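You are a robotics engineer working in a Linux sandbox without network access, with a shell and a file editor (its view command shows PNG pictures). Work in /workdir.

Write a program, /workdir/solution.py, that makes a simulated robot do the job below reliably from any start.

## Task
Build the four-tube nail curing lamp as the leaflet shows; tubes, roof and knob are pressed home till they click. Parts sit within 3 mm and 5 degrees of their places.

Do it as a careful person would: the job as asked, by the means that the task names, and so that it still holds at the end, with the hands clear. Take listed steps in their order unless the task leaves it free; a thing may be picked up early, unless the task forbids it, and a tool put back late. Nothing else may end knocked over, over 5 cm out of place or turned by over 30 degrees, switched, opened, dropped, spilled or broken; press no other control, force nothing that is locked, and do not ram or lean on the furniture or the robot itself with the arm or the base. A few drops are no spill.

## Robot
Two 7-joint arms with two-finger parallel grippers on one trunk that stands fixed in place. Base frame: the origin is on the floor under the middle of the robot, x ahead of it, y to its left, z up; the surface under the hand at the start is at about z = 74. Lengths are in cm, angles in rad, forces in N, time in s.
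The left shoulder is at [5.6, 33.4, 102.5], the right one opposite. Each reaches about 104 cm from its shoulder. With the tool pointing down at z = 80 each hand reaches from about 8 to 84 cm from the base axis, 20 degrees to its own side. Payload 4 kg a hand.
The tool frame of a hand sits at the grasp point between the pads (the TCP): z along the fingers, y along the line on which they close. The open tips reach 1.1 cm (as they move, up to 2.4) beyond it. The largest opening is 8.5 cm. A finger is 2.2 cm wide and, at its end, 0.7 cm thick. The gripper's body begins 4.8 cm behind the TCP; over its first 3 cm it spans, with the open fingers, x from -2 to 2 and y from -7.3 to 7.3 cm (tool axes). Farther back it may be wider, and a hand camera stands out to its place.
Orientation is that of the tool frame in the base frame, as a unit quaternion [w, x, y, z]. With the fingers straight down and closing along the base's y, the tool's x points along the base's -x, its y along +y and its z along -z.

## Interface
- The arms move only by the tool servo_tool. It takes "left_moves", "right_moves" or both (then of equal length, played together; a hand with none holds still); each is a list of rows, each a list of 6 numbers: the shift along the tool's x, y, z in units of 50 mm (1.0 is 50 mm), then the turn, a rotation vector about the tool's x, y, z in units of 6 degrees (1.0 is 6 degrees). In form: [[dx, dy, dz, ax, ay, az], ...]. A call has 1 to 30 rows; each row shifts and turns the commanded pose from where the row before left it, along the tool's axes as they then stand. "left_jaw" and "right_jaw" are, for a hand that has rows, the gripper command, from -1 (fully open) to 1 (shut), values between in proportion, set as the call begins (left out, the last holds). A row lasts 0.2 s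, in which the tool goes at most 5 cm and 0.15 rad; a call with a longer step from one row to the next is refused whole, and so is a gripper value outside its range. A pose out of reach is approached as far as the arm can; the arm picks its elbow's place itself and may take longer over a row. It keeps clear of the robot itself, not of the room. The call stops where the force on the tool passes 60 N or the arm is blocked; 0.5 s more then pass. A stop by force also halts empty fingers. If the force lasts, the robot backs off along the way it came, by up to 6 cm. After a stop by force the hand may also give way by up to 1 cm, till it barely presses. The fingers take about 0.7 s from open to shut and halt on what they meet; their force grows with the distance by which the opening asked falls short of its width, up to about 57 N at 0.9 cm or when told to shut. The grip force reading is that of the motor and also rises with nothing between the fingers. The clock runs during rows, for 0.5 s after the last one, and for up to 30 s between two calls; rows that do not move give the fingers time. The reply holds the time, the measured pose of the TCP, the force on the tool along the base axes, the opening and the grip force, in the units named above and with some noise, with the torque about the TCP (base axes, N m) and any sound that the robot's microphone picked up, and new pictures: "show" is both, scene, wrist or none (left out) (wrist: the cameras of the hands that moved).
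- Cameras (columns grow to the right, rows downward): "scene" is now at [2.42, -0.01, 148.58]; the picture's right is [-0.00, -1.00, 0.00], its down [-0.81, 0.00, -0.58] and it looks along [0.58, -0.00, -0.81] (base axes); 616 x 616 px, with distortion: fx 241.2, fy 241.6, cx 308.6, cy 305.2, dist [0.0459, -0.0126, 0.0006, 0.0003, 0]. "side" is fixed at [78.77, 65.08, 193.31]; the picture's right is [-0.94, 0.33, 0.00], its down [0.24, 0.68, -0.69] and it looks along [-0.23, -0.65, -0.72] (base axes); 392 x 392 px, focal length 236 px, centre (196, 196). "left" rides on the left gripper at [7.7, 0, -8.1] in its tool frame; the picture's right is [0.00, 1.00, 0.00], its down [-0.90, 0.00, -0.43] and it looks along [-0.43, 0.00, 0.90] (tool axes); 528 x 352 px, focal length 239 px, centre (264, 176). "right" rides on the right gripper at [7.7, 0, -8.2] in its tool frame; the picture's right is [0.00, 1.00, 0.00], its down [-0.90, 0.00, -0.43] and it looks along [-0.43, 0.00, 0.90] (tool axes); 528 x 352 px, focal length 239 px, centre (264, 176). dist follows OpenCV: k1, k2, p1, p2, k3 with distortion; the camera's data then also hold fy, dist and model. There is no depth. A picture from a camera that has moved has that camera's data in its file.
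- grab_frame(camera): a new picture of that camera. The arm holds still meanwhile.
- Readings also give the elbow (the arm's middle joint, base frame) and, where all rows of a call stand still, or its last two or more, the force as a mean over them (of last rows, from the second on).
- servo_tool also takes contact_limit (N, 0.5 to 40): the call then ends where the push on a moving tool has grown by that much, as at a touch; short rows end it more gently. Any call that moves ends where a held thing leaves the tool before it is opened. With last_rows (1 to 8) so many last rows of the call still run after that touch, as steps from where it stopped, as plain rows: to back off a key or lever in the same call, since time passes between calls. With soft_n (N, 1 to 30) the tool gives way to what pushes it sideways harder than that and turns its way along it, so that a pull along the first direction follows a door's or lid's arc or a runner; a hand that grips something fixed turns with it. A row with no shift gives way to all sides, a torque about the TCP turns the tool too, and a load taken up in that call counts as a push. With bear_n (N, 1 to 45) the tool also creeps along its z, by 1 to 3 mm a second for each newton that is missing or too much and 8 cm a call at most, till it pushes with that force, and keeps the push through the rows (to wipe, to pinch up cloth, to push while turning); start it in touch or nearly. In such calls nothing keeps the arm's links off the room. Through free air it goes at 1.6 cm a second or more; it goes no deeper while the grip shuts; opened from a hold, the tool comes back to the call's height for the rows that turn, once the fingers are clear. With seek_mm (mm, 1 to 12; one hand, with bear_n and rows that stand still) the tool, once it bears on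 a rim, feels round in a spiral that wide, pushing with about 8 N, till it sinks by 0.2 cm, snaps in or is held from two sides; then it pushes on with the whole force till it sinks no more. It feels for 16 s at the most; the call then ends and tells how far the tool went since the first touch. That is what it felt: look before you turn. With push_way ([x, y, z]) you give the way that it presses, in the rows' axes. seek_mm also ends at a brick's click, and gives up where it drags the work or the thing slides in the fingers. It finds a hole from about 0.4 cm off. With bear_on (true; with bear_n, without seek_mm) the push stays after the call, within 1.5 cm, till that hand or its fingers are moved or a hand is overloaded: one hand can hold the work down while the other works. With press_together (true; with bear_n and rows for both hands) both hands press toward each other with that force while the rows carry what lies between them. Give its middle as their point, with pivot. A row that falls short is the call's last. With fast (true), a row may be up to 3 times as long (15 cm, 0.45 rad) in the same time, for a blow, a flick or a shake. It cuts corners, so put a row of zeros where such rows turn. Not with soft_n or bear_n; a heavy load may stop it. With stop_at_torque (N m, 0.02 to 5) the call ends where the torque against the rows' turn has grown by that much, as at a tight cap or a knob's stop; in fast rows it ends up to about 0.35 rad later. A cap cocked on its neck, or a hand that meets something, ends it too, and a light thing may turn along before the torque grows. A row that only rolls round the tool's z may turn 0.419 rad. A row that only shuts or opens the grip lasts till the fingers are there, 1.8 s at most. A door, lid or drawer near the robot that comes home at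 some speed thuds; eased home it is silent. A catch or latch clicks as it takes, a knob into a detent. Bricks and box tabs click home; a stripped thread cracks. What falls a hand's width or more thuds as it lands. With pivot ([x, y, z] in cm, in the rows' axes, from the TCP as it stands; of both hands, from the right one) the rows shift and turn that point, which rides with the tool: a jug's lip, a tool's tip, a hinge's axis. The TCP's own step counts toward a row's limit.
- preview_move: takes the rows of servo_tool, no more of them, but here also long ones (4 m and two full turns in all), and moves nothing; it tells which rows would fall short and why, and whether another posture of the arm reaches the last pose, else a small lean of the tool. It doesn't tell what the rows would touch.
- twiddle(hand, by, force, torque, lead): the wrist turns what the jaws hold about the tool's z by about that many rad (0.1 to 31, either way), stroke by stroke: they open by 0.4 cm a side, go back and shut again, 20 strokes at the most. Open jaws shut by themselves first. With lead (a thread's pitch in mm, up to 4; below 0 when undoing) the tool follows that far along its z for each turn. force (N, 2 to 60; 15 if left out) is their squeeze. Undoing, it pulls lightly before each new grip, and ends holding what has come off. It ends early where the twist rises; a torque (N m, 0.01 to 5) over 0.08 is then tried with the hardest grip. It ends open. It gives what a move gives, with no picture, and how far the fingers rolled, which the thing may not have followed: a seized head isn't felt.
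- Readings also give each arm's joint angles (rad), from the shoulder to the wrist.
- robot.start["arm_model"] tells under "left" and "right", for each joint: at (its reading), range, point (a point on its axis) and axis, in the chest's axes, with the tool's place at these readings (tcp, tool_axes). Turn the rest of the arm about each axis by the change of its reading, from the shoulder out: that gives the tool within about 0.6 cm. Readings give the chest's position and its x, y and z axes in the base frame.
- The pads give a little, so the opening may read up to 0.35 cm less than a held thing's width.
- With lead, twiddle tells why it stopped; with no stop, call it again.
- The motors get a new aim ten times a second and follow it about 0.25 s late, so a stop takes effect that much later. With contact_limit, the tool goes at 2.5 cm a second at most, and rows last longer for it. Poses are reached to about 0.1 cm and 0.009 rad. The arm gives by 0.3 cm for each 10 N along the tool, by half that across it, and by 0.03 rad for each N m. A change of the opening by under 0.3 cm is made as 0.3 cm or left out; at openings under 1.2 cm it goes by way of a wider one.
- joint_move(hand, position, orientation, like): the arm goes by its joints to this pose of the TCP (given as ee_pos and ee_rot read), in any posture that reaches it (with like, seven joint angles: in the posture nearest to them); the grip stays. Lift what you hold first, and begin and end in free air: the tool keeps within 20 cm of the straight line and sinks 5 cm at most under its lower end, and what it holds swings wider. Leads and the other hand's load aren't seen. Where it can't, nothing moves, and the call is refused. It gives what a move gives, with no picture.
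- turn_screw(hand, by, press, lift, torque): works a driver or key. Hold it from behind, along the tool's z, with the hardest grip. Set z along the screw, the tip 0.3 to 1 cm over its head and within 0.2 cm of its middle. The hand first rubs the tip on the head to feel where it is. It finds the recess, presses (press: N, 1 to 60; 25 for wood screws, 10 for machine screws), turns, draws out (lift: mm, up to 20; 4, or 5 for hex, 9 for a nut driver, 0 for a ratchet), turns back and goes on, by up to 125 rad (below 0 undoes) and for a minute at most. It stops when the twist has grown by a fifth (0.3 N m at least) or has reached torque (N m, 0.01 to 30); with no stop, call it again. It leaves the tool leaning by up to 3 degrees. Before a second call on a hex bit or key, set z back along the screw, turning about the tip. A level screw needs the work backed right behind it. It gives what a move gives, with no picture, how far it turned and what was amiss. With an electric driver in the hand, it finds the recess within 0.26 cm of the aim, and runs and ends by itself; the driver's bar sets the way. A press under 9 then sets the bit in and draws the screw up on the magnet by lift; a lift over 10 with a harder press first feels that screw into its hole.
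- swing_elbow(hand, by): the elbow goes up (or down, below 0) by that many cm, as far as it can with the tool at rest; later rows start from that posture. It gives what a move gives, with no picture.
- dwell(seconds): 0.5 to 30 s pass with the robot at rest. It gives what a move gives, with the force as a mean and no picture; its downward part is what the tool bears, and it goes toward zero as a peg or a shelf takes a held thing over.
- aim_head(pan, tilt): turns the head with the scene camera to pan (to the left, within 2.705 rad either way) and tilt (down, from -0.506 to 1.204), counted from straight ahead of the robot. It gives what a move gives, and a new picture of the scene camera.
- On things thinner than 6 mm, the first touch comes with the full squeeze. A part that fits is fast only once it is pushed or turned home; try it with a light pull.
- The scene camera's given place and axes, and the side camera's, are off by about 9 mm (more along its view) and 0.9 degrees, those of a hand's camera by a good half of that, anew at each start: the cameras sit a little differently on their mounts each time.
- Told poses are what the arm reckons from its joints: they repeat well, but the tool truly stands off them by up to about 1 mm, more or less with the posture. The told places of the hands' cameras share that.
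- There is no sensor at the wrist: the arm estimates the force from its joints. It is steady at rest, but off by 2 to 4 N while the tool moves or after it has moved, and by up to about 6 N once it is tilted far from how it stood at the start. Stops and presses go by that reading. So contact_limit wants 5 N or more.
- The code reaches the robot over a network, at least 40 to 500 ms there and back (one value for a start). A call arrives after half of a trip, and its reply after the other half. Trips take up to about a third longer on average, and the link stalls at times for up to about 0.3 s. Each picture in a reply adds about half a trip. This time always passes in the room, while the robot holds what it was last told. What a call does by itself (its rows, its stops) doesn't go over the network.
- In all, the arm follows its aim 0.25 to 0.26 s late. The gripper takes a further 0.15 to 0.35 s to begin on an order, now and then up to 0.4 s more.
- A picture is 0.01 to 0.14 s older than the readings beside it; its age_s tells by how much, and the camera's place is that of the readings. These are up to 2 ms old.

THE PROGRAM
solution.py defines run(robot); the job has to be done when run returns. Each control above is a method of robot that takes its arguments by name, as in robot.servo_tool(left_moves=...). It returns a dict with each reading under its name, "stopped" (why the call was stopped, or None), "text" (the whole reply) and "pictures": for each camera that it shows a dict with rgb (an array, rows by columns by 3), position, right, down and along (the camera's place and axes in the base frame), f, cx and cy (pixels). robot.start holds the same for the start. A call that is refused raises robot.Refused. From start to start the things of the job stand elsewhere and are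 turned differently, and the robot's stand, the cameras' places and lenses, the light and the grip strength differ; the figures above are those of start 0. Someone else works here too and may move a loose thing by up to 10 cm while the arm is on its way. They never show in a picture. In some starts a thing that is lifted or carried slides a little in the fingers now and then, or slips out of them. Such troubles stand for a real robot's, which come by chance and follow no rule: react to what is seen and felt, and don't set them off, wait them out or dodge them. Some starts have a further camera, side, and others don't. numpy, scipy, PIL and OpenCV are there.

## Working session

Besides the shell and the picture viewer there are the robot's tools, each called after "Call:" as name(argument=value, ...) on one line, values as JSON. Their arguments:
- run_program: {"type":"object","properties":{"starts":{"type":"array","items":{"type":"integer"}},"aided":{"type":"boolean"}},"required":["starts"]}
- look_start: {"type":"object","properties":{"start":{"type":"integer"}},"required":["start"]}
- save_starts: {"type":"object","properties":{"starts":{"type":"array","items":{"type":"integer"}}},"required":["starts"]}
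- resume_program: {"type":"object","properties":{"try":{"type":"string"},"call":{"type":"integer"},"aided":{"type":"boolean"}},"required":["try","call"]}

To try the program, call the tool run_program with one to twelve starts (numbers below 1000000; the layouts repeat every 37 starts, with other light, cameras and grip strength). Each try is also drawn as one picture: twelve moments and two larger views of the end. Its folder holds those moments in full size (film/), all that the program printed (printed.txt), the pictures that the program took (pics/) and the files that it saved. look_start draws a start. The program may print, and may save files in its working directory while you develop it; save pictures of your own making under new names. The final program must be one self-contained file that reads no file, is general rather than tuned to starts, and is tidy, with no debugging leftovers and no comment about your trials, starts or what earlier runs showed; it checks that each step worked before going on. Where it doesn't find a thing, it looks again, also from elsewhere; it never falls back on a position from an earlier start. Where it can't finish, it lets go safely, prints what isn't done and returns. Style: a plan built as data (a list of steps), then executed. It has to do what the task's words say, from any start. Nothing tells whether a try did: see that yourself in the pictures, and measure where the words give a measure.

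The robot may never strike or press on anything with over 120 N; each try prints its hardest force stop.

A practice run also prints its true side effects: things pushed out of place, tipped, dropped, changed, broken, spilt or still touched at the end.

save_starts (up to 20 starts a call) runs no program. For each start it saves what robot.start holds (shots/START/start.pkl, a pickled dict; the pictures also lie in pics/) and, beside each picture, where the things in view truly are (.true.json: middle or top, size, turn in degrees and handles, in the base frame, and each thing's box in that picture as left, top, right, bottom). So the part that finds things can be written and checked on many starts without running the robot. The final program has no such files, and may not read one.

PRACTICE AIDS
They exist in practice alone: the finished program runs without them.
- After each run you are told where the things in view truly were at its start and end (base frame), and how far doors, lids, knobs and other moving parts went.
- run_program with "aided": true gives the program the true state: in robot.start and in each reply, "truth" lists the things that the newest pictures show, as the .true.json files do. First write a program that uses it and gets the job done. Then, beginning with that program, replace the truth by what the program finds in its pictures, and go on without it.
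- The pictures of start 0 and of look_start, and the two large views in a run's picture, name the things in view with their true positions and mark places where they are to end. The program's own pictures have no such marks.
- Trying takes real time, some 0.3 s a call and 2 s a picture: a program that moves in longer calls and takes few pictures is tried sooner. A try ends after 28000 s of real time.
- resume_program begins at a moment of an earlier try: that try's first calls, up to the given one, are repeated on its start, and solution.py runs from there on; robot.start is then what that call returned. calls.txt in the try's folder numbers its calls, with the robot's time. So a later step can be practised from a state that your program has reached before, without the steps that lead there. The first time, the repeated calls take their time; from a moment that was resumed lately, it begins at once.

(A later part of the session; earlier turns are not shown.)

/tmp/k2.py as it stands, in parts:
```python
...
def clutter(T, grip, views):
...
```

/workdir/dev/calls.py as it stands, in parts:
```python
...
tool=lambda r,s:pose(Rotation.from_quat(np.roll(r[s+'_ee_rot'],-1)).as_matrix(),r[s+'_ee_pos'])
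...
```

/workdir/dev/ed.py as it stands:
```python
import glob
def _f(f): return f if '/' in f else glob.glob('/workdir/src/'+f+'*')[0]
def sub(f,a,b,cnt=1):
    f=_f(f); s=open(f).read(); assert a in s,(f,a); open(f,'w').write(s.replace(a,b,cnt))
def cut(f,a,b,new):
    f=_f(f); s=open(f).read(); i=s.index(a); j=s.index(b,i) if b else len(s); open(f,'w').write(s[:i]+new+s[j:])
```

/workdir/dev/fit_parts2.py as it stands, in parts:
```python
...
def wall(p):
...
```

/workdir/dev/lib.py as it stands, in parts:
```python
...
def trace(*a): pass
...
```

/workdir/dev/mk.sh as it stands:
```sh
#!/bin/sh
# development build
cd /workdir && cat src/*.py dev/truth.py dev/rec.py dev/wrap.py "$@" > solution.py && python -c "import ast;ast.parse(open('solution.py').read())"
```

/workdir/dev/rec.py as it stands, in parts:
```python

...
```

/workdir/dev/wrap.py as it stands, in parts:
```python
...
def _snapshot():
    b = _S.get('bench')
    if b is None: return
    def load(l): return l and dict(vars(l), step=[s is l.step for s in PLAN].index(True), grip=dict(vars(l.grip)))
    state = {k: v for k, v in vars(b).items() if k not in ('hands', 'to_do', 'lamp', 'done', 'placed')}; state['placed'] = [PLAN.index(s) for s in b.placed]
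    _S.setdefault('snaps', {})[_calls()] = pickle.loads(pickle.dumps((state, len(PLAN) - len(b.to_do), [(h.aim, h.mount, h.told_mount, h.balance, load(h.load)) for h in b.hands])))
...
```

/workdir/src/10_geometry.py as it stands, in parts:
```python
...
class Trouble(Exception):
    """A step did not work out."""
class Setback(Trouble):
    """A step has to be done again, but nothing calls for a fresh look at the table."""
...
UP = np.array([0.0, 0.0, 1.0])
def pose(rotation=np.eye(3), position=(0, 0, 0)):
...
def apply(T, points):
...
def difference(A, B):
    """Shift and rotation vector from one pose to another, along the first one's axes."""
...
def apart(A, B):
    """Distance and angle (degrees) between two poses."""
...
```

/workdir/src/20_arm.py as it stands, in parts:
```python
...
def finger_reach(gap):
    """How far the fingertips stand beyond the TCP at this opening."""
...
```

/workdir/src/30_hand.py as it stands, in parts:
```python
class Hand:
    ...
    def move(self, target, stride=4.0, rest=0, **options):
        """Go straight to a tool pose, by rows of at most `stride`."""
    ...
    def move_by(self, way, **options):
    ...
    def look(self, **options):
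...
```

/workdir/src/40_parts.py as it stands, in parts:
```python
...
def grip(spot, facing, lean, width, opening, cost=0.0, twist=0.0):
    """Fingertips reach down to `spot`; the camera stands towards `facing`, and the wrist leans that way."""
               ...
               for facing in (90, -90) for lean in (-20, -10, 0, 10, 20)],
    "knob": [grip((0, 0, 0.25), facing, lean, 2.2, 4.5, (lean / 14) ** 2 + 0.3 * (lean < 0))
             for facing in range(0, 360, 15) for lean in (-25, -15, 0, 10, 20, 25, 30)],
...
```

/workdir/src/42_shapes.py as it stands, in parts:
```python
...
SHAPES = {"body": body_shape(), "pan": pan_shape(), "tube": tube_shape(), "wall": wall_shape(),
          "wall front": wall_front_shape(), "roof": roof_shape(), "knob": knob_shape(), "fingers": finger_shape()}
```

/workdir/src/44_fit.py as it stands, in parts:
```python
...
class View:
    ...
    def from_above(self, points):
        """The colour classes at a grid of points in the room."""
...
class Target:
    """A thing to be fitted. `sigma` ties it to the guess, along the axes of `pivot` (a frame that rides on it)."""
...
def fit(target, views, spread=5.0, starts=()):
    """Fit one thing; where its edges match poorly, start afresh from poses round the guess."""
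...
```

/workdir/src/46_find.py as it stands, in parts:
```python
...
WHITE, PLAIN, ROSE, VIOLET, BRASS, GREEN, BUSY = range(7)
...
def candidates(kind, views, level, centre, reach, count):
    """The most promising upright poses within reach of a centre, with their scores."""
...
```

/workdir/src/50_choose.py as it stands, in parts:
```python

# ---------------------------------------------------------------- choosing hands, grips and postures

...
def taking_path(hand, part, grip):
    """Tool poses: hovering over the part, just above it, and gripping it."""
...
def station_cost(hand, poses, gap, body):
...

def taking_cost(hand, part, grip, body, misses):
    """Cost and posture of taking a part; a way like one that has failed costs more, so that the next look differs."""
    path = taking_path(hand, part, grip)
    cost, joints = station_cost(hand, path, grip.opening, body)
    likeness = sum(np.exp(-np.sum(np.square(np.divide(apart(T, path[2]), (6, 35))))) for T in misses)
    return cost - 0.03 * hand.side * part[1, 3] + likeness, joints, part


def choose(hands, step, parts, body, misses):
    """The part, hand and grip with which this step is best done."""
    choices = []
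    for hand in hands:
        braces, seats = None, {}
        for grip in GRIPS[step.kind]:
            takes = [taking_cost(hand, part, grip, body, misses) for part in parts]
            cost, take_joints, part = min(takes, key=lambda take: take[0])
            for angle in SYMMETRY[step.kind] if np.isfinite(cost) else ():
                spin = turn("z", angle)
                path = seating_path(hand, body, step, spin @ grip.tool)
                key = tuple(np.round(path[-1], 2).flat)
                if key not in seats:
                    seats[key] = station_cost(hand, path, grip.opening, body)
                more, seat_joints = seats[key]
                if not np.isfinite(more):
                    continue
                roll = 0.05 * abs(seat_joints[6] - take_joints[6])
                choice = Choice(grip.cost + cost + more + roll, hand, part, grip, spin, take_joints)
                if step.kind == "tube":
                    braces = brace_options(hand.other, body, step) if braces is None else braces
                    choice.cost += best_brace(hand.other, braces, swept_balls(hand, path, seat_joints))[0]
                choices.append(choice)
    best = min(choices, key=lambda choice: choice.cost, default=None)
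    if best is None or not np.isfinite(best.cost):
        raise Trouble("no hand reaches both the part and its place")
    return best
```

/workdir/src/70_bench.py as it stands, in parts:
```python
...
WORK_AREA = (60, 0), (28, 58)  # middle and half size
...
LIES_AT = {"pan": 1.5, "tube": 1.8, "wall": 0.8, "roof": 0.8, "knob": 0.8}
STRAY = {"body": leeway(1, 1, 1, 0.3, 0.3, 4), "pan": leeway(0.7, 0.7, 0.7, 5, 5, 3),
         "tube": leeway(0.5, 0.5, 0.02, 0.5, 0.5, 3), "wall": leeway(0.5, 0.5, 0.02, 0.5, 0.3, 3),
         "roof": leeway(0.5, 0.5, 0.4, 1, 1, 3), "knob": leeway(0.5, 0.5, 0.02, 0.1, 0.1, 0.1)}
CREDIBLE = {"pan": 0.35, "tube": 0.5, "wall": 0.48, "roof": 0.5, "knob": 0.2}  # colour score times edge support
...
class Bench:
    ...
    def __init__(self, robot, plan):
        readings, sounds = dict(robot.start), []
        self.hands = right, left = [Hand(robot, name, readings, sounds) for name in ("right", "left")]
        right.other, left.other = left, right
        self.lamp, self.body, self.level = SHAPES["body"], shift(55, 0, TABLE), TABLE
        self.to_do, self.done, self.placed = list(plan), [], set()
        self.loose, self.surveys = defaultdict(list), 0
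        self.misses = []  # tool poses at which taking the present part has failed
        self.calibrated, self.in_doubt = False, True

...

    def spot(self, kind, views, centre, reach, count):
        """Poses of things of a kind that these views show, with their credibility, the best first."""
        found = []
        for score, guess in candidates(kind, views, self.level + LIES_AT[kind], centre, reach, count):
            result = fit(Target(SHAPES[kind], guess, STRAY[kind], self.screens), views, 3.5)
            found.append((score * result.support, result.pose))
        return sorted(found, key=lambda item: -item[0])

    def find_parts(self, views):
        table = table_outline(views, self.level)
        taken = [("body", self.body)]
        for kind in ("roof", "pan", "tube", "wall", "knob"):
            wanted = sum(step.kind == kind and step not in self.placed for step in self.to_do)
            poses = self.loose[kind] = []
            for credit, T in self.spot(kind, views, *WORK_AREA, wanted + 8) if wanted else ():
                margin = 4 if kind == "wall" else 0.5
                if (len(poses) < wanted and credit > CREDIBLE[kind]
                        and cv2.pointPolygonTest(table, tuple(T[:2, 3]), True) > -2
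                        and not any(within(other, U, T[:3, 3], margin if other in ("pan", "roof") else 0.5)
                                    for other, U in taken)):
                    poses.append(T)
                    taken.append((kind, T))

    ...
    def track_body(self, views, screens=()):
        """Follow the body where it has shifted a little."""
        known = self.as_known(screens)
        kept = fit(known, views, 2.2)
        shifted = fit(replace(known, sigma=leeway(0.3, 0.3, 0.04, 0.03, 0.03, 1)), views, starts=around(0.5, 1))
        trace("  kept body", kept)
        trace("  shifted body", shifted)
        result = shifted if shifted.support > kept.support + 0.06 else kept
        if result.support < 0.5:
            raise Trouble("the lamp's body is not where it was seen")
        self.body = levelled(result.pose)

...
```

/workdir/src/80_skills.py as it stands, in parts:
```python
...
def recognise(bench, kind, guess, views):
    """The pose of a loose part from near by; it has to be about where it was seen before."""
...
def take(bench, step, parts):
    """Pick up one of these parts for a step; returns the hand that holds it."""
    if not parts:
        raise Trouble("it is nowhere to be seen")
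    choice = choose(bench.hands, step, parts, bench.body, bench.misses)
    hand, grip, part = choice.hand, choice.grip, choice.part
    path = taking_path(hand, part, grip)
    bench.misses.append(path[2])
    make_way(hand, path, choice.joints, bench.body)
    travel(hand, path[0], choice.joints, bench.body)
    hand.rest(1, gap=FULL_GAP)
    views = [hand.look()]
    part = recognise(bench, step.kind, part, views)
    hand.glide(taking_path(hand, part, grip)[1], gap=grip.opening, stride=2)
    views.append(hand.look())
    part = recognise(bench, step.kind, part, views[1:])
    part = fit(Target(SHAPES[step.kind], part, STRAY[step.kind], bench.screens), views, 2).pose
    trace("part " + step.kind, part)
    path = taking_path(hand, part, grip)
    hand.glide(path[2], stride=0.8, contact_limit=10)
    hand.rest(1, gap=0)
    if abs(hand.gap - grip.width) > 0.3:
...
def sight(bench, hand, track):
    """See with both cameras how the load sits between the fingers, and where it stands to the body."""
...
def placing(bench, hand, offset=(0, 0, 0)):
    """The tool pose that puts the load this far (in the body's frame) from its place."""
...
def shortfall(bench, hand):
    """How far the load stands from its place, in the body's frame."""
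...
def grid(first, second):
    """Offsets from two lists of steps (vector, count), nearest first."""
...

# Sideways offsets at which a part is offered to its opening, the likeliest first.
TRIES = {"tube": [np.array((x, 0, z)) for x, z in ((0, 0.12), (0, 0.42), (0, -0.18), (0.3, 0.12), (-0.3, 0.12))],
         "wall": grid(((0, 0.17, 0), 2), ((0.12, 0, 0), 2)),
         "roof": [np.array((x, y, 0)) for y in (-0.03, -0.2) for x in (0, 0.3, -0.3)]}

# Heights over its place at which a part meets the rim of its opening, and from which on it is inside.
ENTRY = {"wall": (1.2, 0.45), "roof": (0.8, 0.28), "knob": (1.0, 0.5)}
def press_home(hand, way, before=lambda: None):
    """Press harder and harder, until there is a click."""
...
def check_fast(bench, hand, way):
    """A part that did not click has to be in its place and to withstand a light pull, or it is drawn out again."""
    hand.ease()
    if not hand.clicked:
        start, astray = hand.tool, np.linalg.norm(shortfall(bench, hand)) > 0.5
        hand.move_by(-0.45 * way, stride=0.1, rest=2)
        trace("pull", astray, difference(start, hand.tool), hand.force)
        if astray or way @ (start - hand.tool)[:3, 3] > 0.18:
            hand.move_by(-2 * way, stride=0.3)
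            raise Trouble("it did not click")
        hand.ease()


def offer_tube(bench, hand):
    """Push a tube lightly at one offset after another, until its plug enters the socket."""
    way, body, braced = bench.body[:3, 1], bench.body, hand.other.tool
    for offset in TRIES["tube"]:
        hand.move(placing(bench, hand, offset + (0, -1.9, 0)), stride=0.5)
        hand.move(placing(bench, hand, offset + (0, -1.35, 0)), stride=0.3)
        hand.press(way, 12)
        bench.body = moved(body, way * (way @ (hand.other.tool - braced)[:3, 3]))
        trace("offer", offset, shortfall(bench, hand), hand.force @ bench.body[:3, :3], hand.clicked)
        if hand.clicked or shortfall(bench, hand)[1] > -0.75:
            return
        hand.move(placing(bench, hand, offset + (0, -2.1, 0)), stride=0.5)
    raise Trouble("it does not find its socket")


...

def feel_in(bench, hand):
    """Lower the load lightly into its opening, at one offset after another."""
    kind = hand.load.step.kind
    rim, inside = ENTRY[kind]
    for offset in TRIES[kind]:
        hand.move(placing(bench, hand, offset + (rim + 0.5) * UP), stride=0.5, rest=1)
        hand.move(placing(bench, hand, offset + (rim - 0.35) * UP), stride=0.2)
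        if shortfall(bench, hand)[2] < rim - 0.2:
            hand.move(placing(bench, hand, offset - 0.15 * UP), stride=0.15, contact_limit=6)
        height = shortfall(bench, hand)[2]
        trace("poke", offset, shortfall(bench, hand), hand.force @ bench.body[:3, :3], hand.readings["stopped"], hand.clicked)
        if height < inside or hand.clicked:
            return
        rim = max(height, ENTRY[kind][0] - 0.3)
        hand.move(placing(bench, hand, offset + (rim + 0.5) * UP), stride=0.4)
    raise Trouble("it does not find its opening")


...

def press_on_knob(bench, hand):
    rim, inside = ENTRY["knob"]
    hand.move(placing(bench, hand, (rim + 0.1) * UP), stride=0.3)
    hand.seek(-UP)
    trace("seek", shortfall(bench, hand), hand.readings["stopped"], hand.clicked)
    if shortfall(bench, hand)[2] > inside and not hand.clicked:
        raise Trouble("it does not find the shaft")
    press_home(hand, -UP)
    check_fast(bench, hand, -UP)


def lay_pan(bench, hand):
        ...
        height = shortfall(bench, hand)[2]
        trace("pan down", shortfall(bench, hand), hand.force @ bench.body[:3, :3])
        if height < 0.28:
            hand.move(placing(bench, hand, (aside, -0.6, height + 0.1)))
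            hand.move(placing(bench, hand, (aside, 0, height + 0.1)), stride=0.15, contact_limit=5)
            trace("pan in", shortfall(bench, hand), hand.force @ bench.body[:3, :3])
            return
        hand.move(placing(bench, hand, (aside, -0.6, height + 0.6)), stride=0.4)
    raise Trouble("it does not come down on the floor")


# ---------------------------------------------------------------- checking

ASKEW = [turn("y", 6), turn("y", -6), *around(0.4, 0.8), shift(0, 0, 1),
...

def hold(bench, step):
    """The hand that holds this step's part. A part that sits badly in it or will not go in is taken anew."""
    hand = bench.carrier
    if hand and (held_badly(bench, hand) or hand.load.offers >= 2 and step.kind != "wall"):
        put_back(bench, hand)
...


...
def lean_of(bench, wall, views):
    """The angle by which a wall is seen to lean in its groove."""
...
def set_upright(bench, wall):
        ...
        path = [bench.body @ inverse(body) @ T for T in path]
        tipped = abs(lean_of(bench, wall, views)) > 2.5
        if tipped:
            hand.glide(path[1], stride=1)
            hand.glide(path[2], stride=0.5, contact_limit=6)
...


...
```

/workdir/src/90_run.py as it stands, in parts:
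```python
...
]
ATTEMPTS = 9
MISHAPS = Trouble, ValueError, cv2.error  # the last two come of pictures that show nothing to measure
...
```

```bash
cd /workdir && cat > /tmp/e1.py <<'EOF'
exec(open('/workdir/dev/ed.py').read())
# knob among obstacles
sub('40','lean, 2.2, 4.5, (lean / 14)','lean, 2.2, 3.5, (lean / 14)')
cut('50','def taking_cost','def choose','''def clutter(T, grip, views):
    """How much the pictures show of edges where the open fingertips would come down."""
    x, y = np.meshgrid(np.linspace(-1.3, 1.3, 14), np.outer((-1, 1), grip.opening / 2 + np.linspace(0.1, 0.8, 5)))
    tips = apply(T, np.dstack([x, y, np.full_like(x, finger_reach(grip.width) - 1.2)]))
    total = sum(view.from_above(tips) for view in views)
    return total[BUSY].sum() / max(total[-1].sum(), 1)


def taking_cost(hand, part, grip, body, misses):
    """Cost and posture of taking a part. After a miss, ways that are unlike it and have more room cost less."""
    path = taking_path(hand, part, grip)
    cost, joints = station_cost(hand, path, grip.opening, body)
    cost += sum(np.exp(-np.sum(np.square(np.divide(apart(T, path[2]), (6, 25))))) for T, _ in misses)
    if misses:
        cost += 15 * clutter(path[2], grip, [view for _, views in misses[-2:] for view in views])
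    return cost - 0.03 * hand.side * part[1, 3], joints, part


''')
sub('80','''    bench.misses.append(path[2])
''','')
sub('80','''    views = [hand.look()]
    part = recognise(bench, step.kind, part, views)''','''    views = [hand.look()]
    bench.misses.append((path[2], views))
    part = recognise(bench, step.kind, part, views)''')
sub('70','# tool poses at which taking the present part has failed','# tool pose and pictures of each failed try to take the present part')
sub('80','''    if result.support < 0.5:
        raise Trouble("it is not where it was seen")''','''    if result.support < 0.55:
        raise Trouble("it is not where it was seen")''')
cut('70','    def spot(','    def find_parts','''    def spot(self, kind, views, count):
        """Credible poses of things of a kind that these views show, the best first."""
        found = []
        for score, guess in candidates(kind, views, self.level + LIES_AT[kind], *WORK_AREA, count):
            result = fit(Target(SHAPES[kind], guess, STRAY[kind], self.screens), views, 3.5)
            if score * result.support > CREDIBLE[kind]:
                found.append((score * result.support ** 3, result.pose))
        return [T for _, T in sorted(found, key=lambda item: -item[0])]

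''')
cut('70','            for credit, T in self.spot','                        and not any(within','''            for T in self.spot(kind, views, 24 if kind == "knob" else wanted + 8) if wanted else ():
                margin = 4 if kind == "wall" else 0.5
                if (len(poses) < wanted and cv2.pointPolygonTest(table, tuple(T[:2, 3]), True) > -2
''')
# roof: one offer for each look at the walls
cut('80','# Sideways offsets at which','# Heights over','''# Sideways offsets at which a part is offered to its opening, the likeliest first.
TRIES = {"tube": [np.array((x, 0, z)) for x, z in ((0, 0.12), (0, 0.42), (0, -0.18), (0.3, 0.12), (-0.3, 0.12))],
         "wall": grid(((0, 0.17, 0), 2), ((0.12, 0, 0), 2))}

''')
cut('80','def feel_in','def press_on_knob','''def offer_down(bench, hand, offset, rim):
    """Lower the load lightly at an offset from its place; returns whether it has entered its opening."""
    hand.move(placing(bench, hand, offset + (rim + 0.5) * UP), stride=0.5, rest=1)
    hand.move(placing(bench, hand, offset + (rim - 0.35) * UP), stride=0.2)
    if shortfall(bench, hand)[2] < rim - 0.2:
        hand.move(placing(bench, hand, offset - 0.15 * UP), stride=0.15, contact_limit=6)
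    trace("poke", offset, shortfall(bench, hand), hand.force @ bench.body[:3, :3], hand.readings["stopped"], hand.clicked)
    return shortfall(bench, hand)[2] < ENTRY[hand.load.step.kind][1] or hand.clicked


def find_groove(bench, hand):
    """Offer a wall at one offset after another, until it sinks into its groove."""
    rim = ENTRY["wall"][0]
    for offset in TRIES["wall"]:
        if offer_down(bench, hand, offset, rim):
            return
        rim = max(shortfall(bench, hand)[2], ENTRY["wall"][0] - 0.3)
        hand.move(placing(bench, hand, offset + (rim + 0.5) * UP), stride=0.4)
    raise Trouble("it does not find its groove")


def stand_in(bench, hand):
    """Lower a wall into its groove, take the strain off it and centre it along the groove."""
    find_groove(bench, hand)
    across, _, down = (hand.tool - hand.aim)[:3, 3] @ bench.body[:3, :3]
    hand.move_by(bench.body[:3, :3] @ (across, 0.05 - shortfall(bench, hand)[1], down), stride=0.1)
    trace("stood", shortfall(bench, hand), hand.force @ bench.body[:3, :3])


def press_on_roof(bench, hand):
    """Lower the roof over the walls and press it home. Where it catches, its next offer is shifted to clear that."""
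    if not offer_down(bench, hand, bench.roof_offset, ENTRY["roof"][0]):
        roll = difference(bench.body, bench.body @ pose(hand.tool[:3, :3] @ hand.aim[:3, :3].T))[3:] @ bench.body[:3, 1]
        on_housing = shortfall(bench, hand)[2] > ENTRY["roof"][0] + 0.05
        bench.roof_offset += (0, -0.15, 0) if on_housing else (-0.09 * np.sign(roll), 0, 0)
        trace("caught", np.degrees(roll), bench.roof_offset)
        hand.move_by(1.5 * UP, stride=0.3)
        raise Setback("it caught on the housing" if on_housing else "it caught on a wall")
    press_home(hand, -UP)
    check_fast(bench, hand, -UP)


''')
sub('80','''roll = difference(bench.body, bench.body @ pose(hand.tool[:3, :3] @ hand.aim[:3, :3].T))[3:] @ bench.body[:3, 1]''','''roll = hand.aim[:3, :3] @ difference(hand.aim, hand.tool)[3:] @ bench.body[:3, 1]''')
sub('70','''        self.calibrated, self.in_doubt''','''        self.roof_offset = np.array((0, -0.03, 0))
        self.calibrated, self.in_doubt''')
sub('80','''def hold(bench, step):''','''# How often a part is offered to its place before it is put back. A roof that catches may have tipped a wall.
OFFERS = {"pan": 2, "tube": 2, "wall": np.inf, "roof": 1, "knob": 2}


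def hold(bench, step):''')
sub('80','hand.load.offers >= 2 and step.kind != "wall"','hand.load.offers >= OFFERS[step.kind]')
sub('80','''        tipped = abs(lean_of(bench, wall, views)) > 2.5
        if tipped:
''','''        outward = lean_of(bench, wall, views) * np.sign(wall.seat[0, 3])
        if outward > 2.5 and any(done.kind == "roof" for done in bench.done):
            raise Trouble("a wall is caught outside the roof")
        tipped = abs(outward) > 2.5
        if tipped:
''')
sub('90','ATTEMPTS = 9','ATTEMPTS = 12')
EOF
python /tmp/e1.py && python dev/final.py && grep -n "def difference" -A6 src/10_geometry.py; awk '$1>=20 && $1<=125' runs/040_start214/out.txt | cut -c1-170 | grep -v "shifted body\|relate body\|kept body"; python dev/calls.py 040_start214 50 66 | cut -c1-200
```

```text
1920 lines; longest 120 False
64:def difference(A, B):
65-    """Shift and rotation vector from one pose to another, along the first one's axes."""
66-    D = inverse(A) @ B
67-    return np.r_[D[:3, 3], Rotation.from_matrix(D[:3, :3]).as_rotvec()]
68-
69-
70-def between(A, B, share):
 22  84.0 recognise pan sup 0.89 n153 ERR [ 0.04  0.01 -0.04] 0.0 tilt 0.2/0
 24  87.2 recognise pan sup 0.90 n108 ERR [ 0.05  0.03 -0.08] 0.1 tilt 0.6/0
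 24  87.2 part pan [ 50.39 -33.65  75.45] h77.1 t0.4 ERR [ 0.05  0.02 -0.05] 0.1 tilt 0.4/0
 35 114.3   kept pan sup 0.35 n220 ERR [ 0.09  0.03  0.37] -0.3 tilt 0.8/1
 35 114.3   slid pan sup 0.84 n235 [-0.04  0.01  0.35][ 0.84 -0.01  0.09] ERR [ 0.13  0.03  0.01] -0.3 tilt 0.9/1
 35 114.3   relate pan sup 0.84 n232 [-0.00 -0.00  0.01][-0.05 -0.02 -0.04] ERR [ 0.12  0.03  0.02] -0.3 tilt 1.0/1
 39 121.5   kept pan sup 0.88 n218 ERR [ 0.14  0.03  0.03] -0.3 tilt 0.1/0
 39 121.5   slid pan sup 0.88 n220 [-0.00  0.00  0.07][-0.35  0.08  0.02] ERR [ 0.14  0.04 -0.00] -0.3 tilt 0.3/0
 39 121.5   relate pan sup 0.89 n217 [ 0.00  0.00  0.01][ 0.09  0.02 -0.02] ERR [ 0.14  0.03  0.04] -0.3 tilt 0.0/0
 41 125.2 pan down [-0.01 -0.55  0.43] [-0.30  1.10 -0.50] 
 44 129.4 pan down [ 0.21 -0.55  0.41] [-1.60  1.39 -1.50] 
 47 133.8 pan down [-0.10 -0.46  0.46] [ 2.20 -0.59 -1.00] 
 50 137.7 pan down [ 0.21 -0.60  0.78] [-3.00 -0.81 -2.30] 
 53 142.2 pan down [-0.05 -0.52  0.61] [ 1.90  0.51 -0.50] 
 56 146.3 TROUBLE it does not come down on the floor 
 65 172.2 TROUBLE it slipped out of the fingers 
 77 208.7 recognise pan sup 0.85 n152 ERR [-0.01  0.08  0.00] -0.2 tilt 4.2/4
 79 211.7 recognise pan sup 0.78 n107 ERR [ 0.04  0.06  0.15] -0.4 tilt 3.6/4
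 79 211.7 part pan [ 46.94 -54.68  74.48] h-159.2 t4.2 ERR [-0.01  0.09 -0.02] -0.3 tilt 4.2/4
 92 242.5   kept pan sup 0.30 n218 ERR [ 0.04  0.08  0.82] -0.5 tilt 0.4/2
 92 242.5   slid pan sup 0.80 n257 [-0.09 -0.00  0.76][ 1.37 -0.15  0.03] ERR [ 0.14  0.06 -0.04] -0.4 tilt 1.3/2
 92 242.5   relate pan sup 0.84 n257 [ 0.01 -0.01  0.07][-0.43  0.00  0.00] ERR [ 0.15  0.04  0.02] -0.4 tilt 1.7/2
 96 249.8   kept pan sup 0.70 n237 ERR [ 0.12 -0.01 -0.02] -0.3 tilt 0.7/1
 96 249.8   slid pan sup 0.84 n241 [ 0.09 -0.01  0.17][-0.62 -0.21  0.02] ERR [ 0.07  0.02 -0.11] -0.2 tilt 0.3/1
 96 249.8   relate pan sup 0.87 n235 [ 0.02 -0.03  0.10][-0.62  0.04 -0.01] ERR [ 0.09 -0.00 -0.01] -0.2 tilt 0.4/1
 98 254.2 pan down [-0.02 -0.52  0.04] [-0.20 -0.60  0.90] 
100 256.7 pan in [ 0.03 -0.03  0.10] [ 0.81 -2.10 -2.00] 
107 266.7   relate pan sup 0.83 n406 [-0.02 -0.00  0.09][-0.22 -0.01 -0.00] ERR [ 0.11  0.03 -0.08] -0.2 tilt 0.2/0
107 266.7 inspect pan sup 0.83 n406 [ 0.04  0.02 -0.06][-0.22  0.06  0.13] ERR [ 0.11  0.03 -0.08] -0.2 tilt 0.2/0
107 266.7 ===== plug in the lower left tube 
113 282.9 recognise tube sup 0.87 n87 ERR [ 0.08  0.08 -0.02] -0.1 tilt 0.0/0
115 286.1 recognise tube sup 0.82 n90 ERR [ 0.09  0.11 -0.02] -0.4 tilt 0.0/0
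115 286.1 part tube [ 58.78  36.92  75.79] h-90.3 t0.0 ERR [ 0.08  0.08 -0.01] -0.3 tilt 0.0/0
125 306.6   kept tube sup 0.75 n208 ERR [ 0.13  0.04  0.01] 0.1 tilt 0.3/0
125 306.6   slid tube sup 0.76 n207 [ 0.03 -0.02 -0.06][-0.04  0.14 -0.17] ERR [ 0.13 -0.01  0.04] 0.0 tilt 0.3/0
125 306.6   relate tube sup 0.73 n208 [ 0.02 -0.00  0.01][-0.03 -0.01  0.10] ERR [ 0.12  0.04 -0.01] -0.0 tilt 0.2/0
50 137.7 r 8 [ 0.25 -8.80  5.03] [ 0.00  0.00  0.00] F [-3 -1 -2] M [ 0.04  0.24 -0.10] g 0.39 {'contact_limit': 5} stopped in row 3 (right hand): the force on the tool changed 
51 138.9 r 2 [ 0.36 -8.80  5.59] [ 0.00 -0.00  0.40] F [-2  0 -4] M [-0.08  0.25  0.03] g 0.39   
52 140.4 r 2 [-0.07 -8.77  5.08] [-0.00 -0.65 -0.09] F [ 0  0 -2] M [ 0.04  0.07  0.02] g 0.39 {'contact_limit': 6} stopped in row 2 (right hand): the force on the tool changed 
53 142.2 r 9 [-0.07 -8.73  4.84] [ 0.16 -0.65 -0.17] F [ 2  0  0] M [ 0.14  0.12  0.05] g 0.39 {'contact_limit': 5} stopped in row 5 (right hand): the force on the tool changed 
54 143.4 r 2 [-0.47 -8.87  5.49] [ 0.08 -0.57 -0.00] F [ 0  0 -2] M [ 0.14 -0.02 -0.13] g 0.39   
55 145.2 r 5 [-0.35 -8.80 12.99] [ 0.08 -0.57 -0.09] F [ 0  2 -3] M [-0.25  0.13 -0.05] g 0.39   
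56 146.3 r 2 [ 0.02 -9.16 15.81] [ 0.08 -0.57 -0.09] F [ 0  0 -2] M [-0.11  0.10 -0.08] g 0.39   
57 147.3 r 1 [ 0.02 -9.15 16.31] [ 0.08 -0.57 -0.09] F [ 0  0 -2] M [-0.04  0.11 -0.08] g 0.39   
58 152.5 r 0 [ 43.02 -22.01  29.97] [ -0.89   0.51 -90.00] F [-1  0 -2] M [ 0.00  0.24  0.03] g 0.39   
59 156.9 l 0 [-24.61 -21.44  34.44] [ 0.00  0.00  0.00] F [ 0  2  0] M [-0.35 -0.05 -0.03] g 8.53   
60 157.8 l 1 [-24.61 -21.44  34.41] [ 0.00  0.00  0.00] F [-1  2  0] M [-0.34 -0.05 -0.02] g 8.53   
61 161.0 l 0 [-18.64  -3.44  34.42] [ 0.06 -0.22  0.11] F [ 0  1  0] M [-0.23 -0.03 -0.03] g 8.53   
62 162.0 l 1 [-18.67  -3.46  34.47] [ 0.20 -0.30  0.11] F [ 0  1  1] M [-0.19 -0.14 -0.03] g 8.53   
63 168.2 l 0 [-48.98 -21.96  29.95] [-0.06 -0.00 59.82] F [ 0  2  0] M [-0.32 -0.07  0.01] g 8.53   
64 170.6 r 0 [ 37.98 -16.32  28.90] [ -0.83   0.10 -73.68] F [ 0  0  0] M [ 0.06  0.10  0.01] g 0.0  stopped (right hand): the held thing left the tool; the comm thud
65 172.2 r 2 [ 38.00 -16.33  28.88] [ -0.83   0.10 -73.79] F [ 0  0  0] M [ 0.07  0.07  0.03] g 2.6   
66 180.5 r 0 [ 33.20 -10.71  34.41] [-0.60 -0.62 74.94] F [ 0  0 -2] M [ 0.18 -0.05 -0.14] g 2.6   
```

```bash
cd /workdir && python - <<'EOF'
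import glob,re,os,numpy as np
for d in sorted(glob.glob('/workdir/runs/0[234]*_start*')):
    if not os.path.exists(d+'/out.txt') or d<'/workdir/runs/024': continue
    L=open(d+'/out.txt').read().splitlines(); out=[]
    for a,b in zip(L,L[1:]):
        m=re.search(r'slid (\w+) sup (\S+) n\d+ \[(.*?)\]\[(.*?)\]',b)
        if m:
            t=np.array(m[3].split(),float); r=np.array(m[4].split(),float); k=float(re.search(r'sup (\S+)',a)[1])
            if (np.linalg.norm(t)>0.3 or abs(r[1])>3) and float(m[2])>k+0.08: out.append('%s %s x%.2f z%.2f r%.0f'%(b.split()[0],m[1],t[0],t[2],r[1]))
    print(d[-12:],'; '.join(out))
EOF
```

```text
/024_start12 
/024_start14 339 wall x-0.55 z0.07 r-0
/024_start25 291 wall x1.28 z0.26 r-0
s/024_start4 263 wall x0.00 z0.34 r1
/025_start25 
/026_start25 
/027_start40 115 tube x0.14 z-0.04 r-4; 249 wall x-0.10 z0.51 r-0; 275 wall x-0.45 z0.44 r1
/027_start49 214 tube x0.16 z-0.07 r-4; 252 wall x-0.52 z0.50 r1; 281 wall x-0.28 z0.44 r-1
/027_start60 
/027_start61 
/027_start62 263 wall x0.11 z-0.17 r12; 275 wall x0.15 z-0.16 r12
/027_start70 
/028_start44 
/028_start56 
/028_start57 34 pan x-0.19 z0.24 r0; 221 tube x0.03 z0.08 r-4; 258 wall x-0.60 z0.01 r0; 288 wall x-0.30 z-0.05 r0; 292 wall x-0.01 z0.45 r0
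/028_start62 34 pan x-0.45 z-0.11 r0; 348 wall x-0.44 z0.05 r0
/028_start64 
/028_start72 118 tube x0.09 z0.03 r-4
/029_start57 
/030_start62 
/031_start62 
/032_start62 
/033_start62 
/034_start41 296 wall x1.90 z0.65 r-0
/034_start51 
/034_start86 399 roof x0.03 z0.43 r0
/034_start99 64 pan x0.06 z0.73 r0
036_start186 35 pan x-0.28 z0.30 r0
037_start186 
038_start194 35 pan x-0.50 z0.12 r1
038_start195 35 pan x-0.46 z-0.15 r-1
038_start196 
038_start198 35 pan x0.07 z0.66 r0
038_start200 
038_start201 71 pan x-0.83 z-0.15 r0; 153 tube x-0.01 z0.09 r-3; 372 roof x0.01 z0.68 r0
039_start198 35 pan x0.07 z0.67 r0
039_start202 
039_start203 
039_start206 36 pan x0.15 z0.47 r-0; 226 tube x0.07 z-0.03 r-3
039_start207 
039_start211 215 tube x0.06 z-0.00 r-4; 349 roof x0.01 z0.35 r0
040_start213 
040_start214 35 pan x-0.04 z0.35 r-0; 92 pan x-0.09 z0.76 r-0; 348 wall x-0.01 z0.61 r0
040_start215 
040_start216 
040_start217 
040_start219 36 pan x0.09 z0.41 r0; 471 knob x0.10 z-0.04 r-7
040_start221 
040_start222 260 wall x-0.48 z-0.05 r-0
```

```bash
cd /workdir && cat > /tmp/e1.py <<'EOF'
exec(open('/workdir/dev/ed.py').read())
sub('80','''def offer_down(''','''def has_sunk(bench, hand, height):
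    """Whether the load is down to this height over its place. If it seems not, it may have slid in the fingers."""
    if shortfall(bench, hand)[2] > height and not hand.clicked:
        sight(bench, hand, track=False)
    return shortfall(bench, hand)[2] < height or hand.clicked


def offer_down(''')
sub('80','return shortfall(bench, hand)[2] < ENTRY[hand.load.step.kind][1] or hand.clicked','return has_sunk(bench, hand, ENTRY[hand.load.step.kind][1])')
sub('80','''    if shortfall(bench, hand)[2] > inside and not hand.clicked:
        raise Trouble("it does not find the shaft")''','''    if not has_sunk(bench, hand, inside):
        raise Setback("it does not find the shaft")''')
cut('80','        height = shortfall(bench, hand)[2]\n        trace("pan down"','# ------','''        trace("pan down", shortfall(bench, hand), hand.force @ bench.body[:3, :3])
        down, height = has_sunk(bench, hand, 0.28), shortfall(bench, hand)[2]
        if down:
            hand.move(placing(bench, hand, (aside, -0.6, height + 0.1)))
            hand.move(placing(bench, hand, (aside, 0, height + 0.1)), stride=0.15, contact_limit=5)
            trace("pan in", shortfall(bench, hand), hand.force @ bench.body[:3, :3])
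            return
        hand.move(placing(bench, hand, (aside, -0.6, height + 0.6)), stride=0.4)
    raise Setback("it does not come down on the floor")


''')
for m in ('it does not find its socket','it does not find its groove','it did not click'): sub('80','Trouble("%s")'%m,'Setback("%s")'%m)
EOF
python /tmp/e1.py && python dev/final.py && sh dev/mk.sh
```

```text
1927 lines; longest 120 False
```

Call:
run_program(starts=[214,217,221,211], aided=true)

```text
start 214: the program ran to its end; ended at 87 s after 22 calls; force stops 0; side effects: none; picture: runs/041_start214/film.png
truly, at the start (base frame, cm): tube lamp body middle [60.0, -3.0, 79.1], turned -90.0 degrees; mirror pan middle [50.4, -33.7, 76.3], turned 77.0 degrees; mirror side wall middle [71.0, 31.0, 78.6], turned -90.0 degrees; mirror side wall middle [76.0, 31.0, 78.6], turned -90.0 degrees; plug-in lamp tube middle [58.7, 37.0, 75.8], turned -90.0 degrees; plug-in lamp tube middle [58.7, 31.5, 75.8], turned -90.0 degrees; plug-in lamp tube middle [58.7, 26.0, 75.8], turned -90.0 degrees; plug-in lamp tube middle [58.7, 20.5, 75.8], turned -90.0 degrees; lamp roof middle [68.1, -31.6, 76.2], turned -88.0 degrees; timer knob middle [73.5, 17.5, 75.6], turned -90.0 degrees; lamp tube board middle [63.5, 26.5, 75.2], turned -90.0 degrees; lamp cover board middle [60.9, -31.9, 74.7], turned -88.0 degrees
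truly, at the end (base frame, cm): tube lamp body middle [60.0, -3.0, 79.1], turned -90.0 degrees; mirror pan middle [50.4, -33.7, 76.3], turned 77.0 degrees; mirror side wall middle [71.0, 31.0, 78.6], turned -90.0 degrees; mirror side wall middle [76.0, 31.0, 78.6], turned -90.0 degrees; plug-in lamp tube middle [58.7, 37.0, 75.8], turned -90.0 degrees; plug-in lamp tube middle [58.7, 31.5, 75.8], turned -90.0 degrees; plug-in lamp tube middle [58.7, 26.0, 75.8], turned -90.0 degrees; plug-in lamp tube middle [58.7, 20.5, 75.8], turned -90.0 degrees; lamp roof middle [68.1, -31.6, 76.2], turned -88.0 degrees; timer knob middle [73.5, 17.5, 75.6], turned -90.0 degrees; lamp cover board middle [60.9, -31.9, 74.7], turned -88.0 degrees; purple towel middle [63.4, -61.7, 76.2], its own corners [[63.4, -54.2, 74.3], [51.9, -63.8, 74.9], [73.4, -68.3, 74.3], [60.9, -54.5, 79.7]], 29% lying open; lamp tube board middle [63.5, 26.5, 75.2], turned -90.0 degrees
EXC ^^^^^^^^^^^^^^^^^^^^^^^^^^^^^^^^^^^^^^^^^^^^^^^^^
_pickle.PicklingError: Can't pickle <class '<run_path>.View'>: import of module '<run_path>' failed

start 217: the program ran to its end; ended at 61 s after 22 calls; force stops 0; side effects: none; picture: runs/041_start217/film.png
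truly, at the start (base frame, cm): tube lamp body middle [60.0, -8.0, 79.1], turned -90.0 degrees; mirror pan middle [55.7, -38.9, 76.3], turned -87.0 degrees; mirror side wall middle [71.0, 26.0, 78.6], turned -90.0 degrees; mirror side wall middle [76.0, 26.0, 78.6], turned -90.0 degrees; plug-in lamp tube middle [58.7, 32.0, 75.8], turned -90.0 degrees; plug-in lamp tube middle [58.7, 26.5, 75.8], turned -90.0 degrees; plug-in lamp tube middle [58.7, 21.0, 75.8], turned -90.0 degrees; plug-in lamp tube middle [58.7, 15.5, 75.8], turned -90.0 degrees; lamp roof middle [70.3, -38.2, 76.2], turned -87.0 degrees; timer knob middle [73.5, 12.5, 75.6], turned -90.0 degrees; lamp cover board middle [63.1, -38.5, 74.7], turned -87.0 degrees; lamp tube board middle [63.5, 21.5, 75.2], turned -90.0 degrees
truly, at the end (base frame, cm): tube lamp body middle [60.0, -8.0, 79.1], turned -90.0 degrees; mirror pan middle [55.7, -38.9, 76.3], turned -87.0 degrees; mirror side wall middle [71.0, 26.0, 78.6], turned -90.0 degrees; mirror side wall middle [76.0, 26.0, 78.6], turned -90.0 degrees; plug-in lamp tube middle [58.7, 32.0, 75.8], turned -90.0 degrees; plug-in lamp tube middle [58.7, 26.5, 75.8], turned -90.0 degrees; plug-in lamp tube middle [58.7, 21.0, 75.8], turned -90.0 degrees; plug-in lamp tube middle [58.7, 15.5, 75.8], turned -90.0 degrees; lamp roof middle [70.3, -38.2, 76.2], turned -87.0 degrees; timer knob middle [73.5, 12.5, 75.6], turned -90.0 degrees; lamp cover board middle [63.1, -38.5, 74.7], turned -87.0 degrees; purple towel middle [63.4, -66.7, 76.2], its own corners [[63.4, -59.2, 74.3], [51.9, -68.8, 74.9], [73.4, -73.3, 74.3], [60.9, -59.5, 79.7]], 29% lying open
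EXC ^^^^^^^^^^^^^^^^^^^^^^^^^^^^^^^^^^^^^^^^^^^^^^^^^
_pickle.PicklingError: Can't pickle <class '<run_path>.View'>: import of module '<run_path>' failed

start 221: the program ran to its end; ended at 58 s after 22 calls; force stops 0; side effects: none; picture: runs/041_start221/film.png
truly, at the start (base frame, cm): tube lamp body middle [56.3, -4.0, 79.1], turned 177.0 degrees; mirror pan middle [42.5, -29.8, 76.3], turned 92.0 degrees; mirror side wall middle [60.3, 30.1, 78.6], turned -85.0 degrees; mirror side wall middle [65.3, 30.5, 78.6], turned -85.0 degrees; plug-in lamp tube middle [47.6, 35.1, 75.8], turned -85.0 degrees; plug-in lamp tube middle [48.1, 29.7, 75.8], turned -85.0 degrees; plug-in lamp tube middle [48.5, 24.2, 75.8], turned -85.0 degrees; plug-in lamp tube middle [48.9, 18.7, 75.8], turned -85.0 degrees; lamp roof middle [66.8, -35.6, 75.8], turned -171.0 degrees; timer knob middle [63.9, 16.9, 75.6], turned -85.0 degrees; lamp tube board middle [53.2, 25.1, 75.2], turned -85.0 degrees; lamp cover board middle [52.8, -31.2, 74.7], turned -92.0 degrees
truly, at the end (base frame, cm): tube lamp body middle [56.3, -4.0, 79.1], turned 177.0 degrees; mirror pan middle [42.5, -29.8, 76.3], turned 92.0 degrees; mirror side wall middle [60.3, 30.1, 78.6], turned -85.0 degrees; mirror side wall middle [65.3, 30.5, 78.6], turned -85.0 degrees; plug-in lamp tube middle [47.6, 35.1, 75.8], turned -85.0 degrees; plug-in lamp tube middle [48.1, 29.7, 75.8], turned -85.0 degrees; plug-in lamp tube middle [48.5, 24.2, 75.8], turned -85.0 degrees; plug-in lamp tube middle [48.9, 18.7, 75.8], turned -85.0 degrees; lamp roof middle [66.8, -35.6, 75.8], turned -171.0 degrees; timer knob middle [63.9, 16.9, 75.6], turned -85.0 degrees; lamp cover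 board middle [52.8, -31.2, 74.7], turned -92.0 degrees; purple towel middle [53.4, -61.7, 76.2], its own corners [[53.4, -54.2, 74.3], [41.9, -63.8, 74.9], [63.4, -68.3, 74.3], [50.9, -54.5, 79.7]], 29% lying open; lamp tube board middle [53.2, 25.1, 75.2], turned -85.0 degrees; tube lamp leaflet middle [81.5, -1.8, 87.3], turned -87.0 degrees
EXC ^^^^^^^^^^^^^^^^^^^^^^^^^^^^^^^^^^^^^^^^^^^^^^^^^
_pickle.PicklingError: Can't pickle <class '<run_path>.View'>: import of module '<run_path>' failed

start 211: the program ran to its end; ended at 56 s after 22 calls; force stops 0; side effects: none; picture: runs/041_start211/film.png
truly, at the start (base frame, cm): tube lamp body middle [50.0, -3.0, 79.1], turned -90.0 degrees; mirror pan middle [45.4, -31.1, 76.3], turned -93.0 degrees; mirror side wall middle [61.0, 31.0, 78.6], turned -90.0 degrees; mirror side wall middle [66.0, 31.0, 78.6], turned -90.0 degrees; plug-in lamp tube middle [48.7, 37.0, 75.8], turned -90.0 degrees; plug-in lamp tube middle [48.7, 31.5, 75.8], turned -90.0 degrees; plug-in lamp tube middle [48.7, 26.0, 75.8], turned -90.0 degrees; plug-in lamp tube middle [48.7, 20.5, 75.8], turned -90.0 degrees; lamp roof middle [69.0, -34.2, 75.8], turned 0.0 degrees; timer knob middle [63.5, 17.5, 75.6], turned -90.0 degrees; lamp cover board middle [52.8, -31.5, 74.7], turned -93.0 degrees; lamp tube board middle [53.5, 26.5, 75.2], turned -90.0 degrees
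truly, at the end (base frame, cm): tube lamp body middle [50.0, -3.0, 79.1], turned -90.0 degrees; mirror pan middle [45.4, -31.1, 76.3], turned -93.0 degrees; mirror side wall middle [61.0, 31.0, 78.6], turned -90.0 degrees; mirror side wall middle [66.0, 31.0, 78.6], turned -90.0 degrees; plug-in lamp tube middle [48.7, 37.0, 75.8], turned -90.0 degrees; plug-in lamp tube middle [48.7, 31.5, 75.8], turned -90.0 degrees; plug-in lamp tube middle [48.7, 26.0, 75.8], turned -90.0 degrees; plug-in lamp tube middle [48.7, 20.5, 75.8], turned -90.0 degrees; lamp roof middle [69.0, -34.2, 75.8], turned 0.0 degrees; timer knob middle [63.5, 17.5, 75.6], turned -90.0 degrees; lamp cover board middle [52.8, -31.5, 74.7], turned -93.0 degrees; purple towel middle [53.4, -61.7, 76.2], its own corners [[53.4, -54.2, 74.3], [41.9, -63.8, 74.9], [63.4, -68.3, 74.3], [50.9, -54.5, 79.7]], 29% lying open; lamp tube board middle [53.5, 26.5, 75.2], turned -90.0 degrees
EXC ^^^^^^^^^^^^^^^^^^^^^^^^^^^^^^^^^^^^^^^^^^^^^^^^^
_pickle.PicklingError: Can't pickle <class '<run_path>.View'>: import of module '<run_path>' failed
```

```bash
cd /workdir && sed -i "s/('hands', 'to_do', 'lamp', 'done', 'placed')/('hands', 'to_do', 'lamp', 'done', 'placed', 'misses')/" dev/wrap.py && sh dev/mk.sh
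```

```text
(no output)
```

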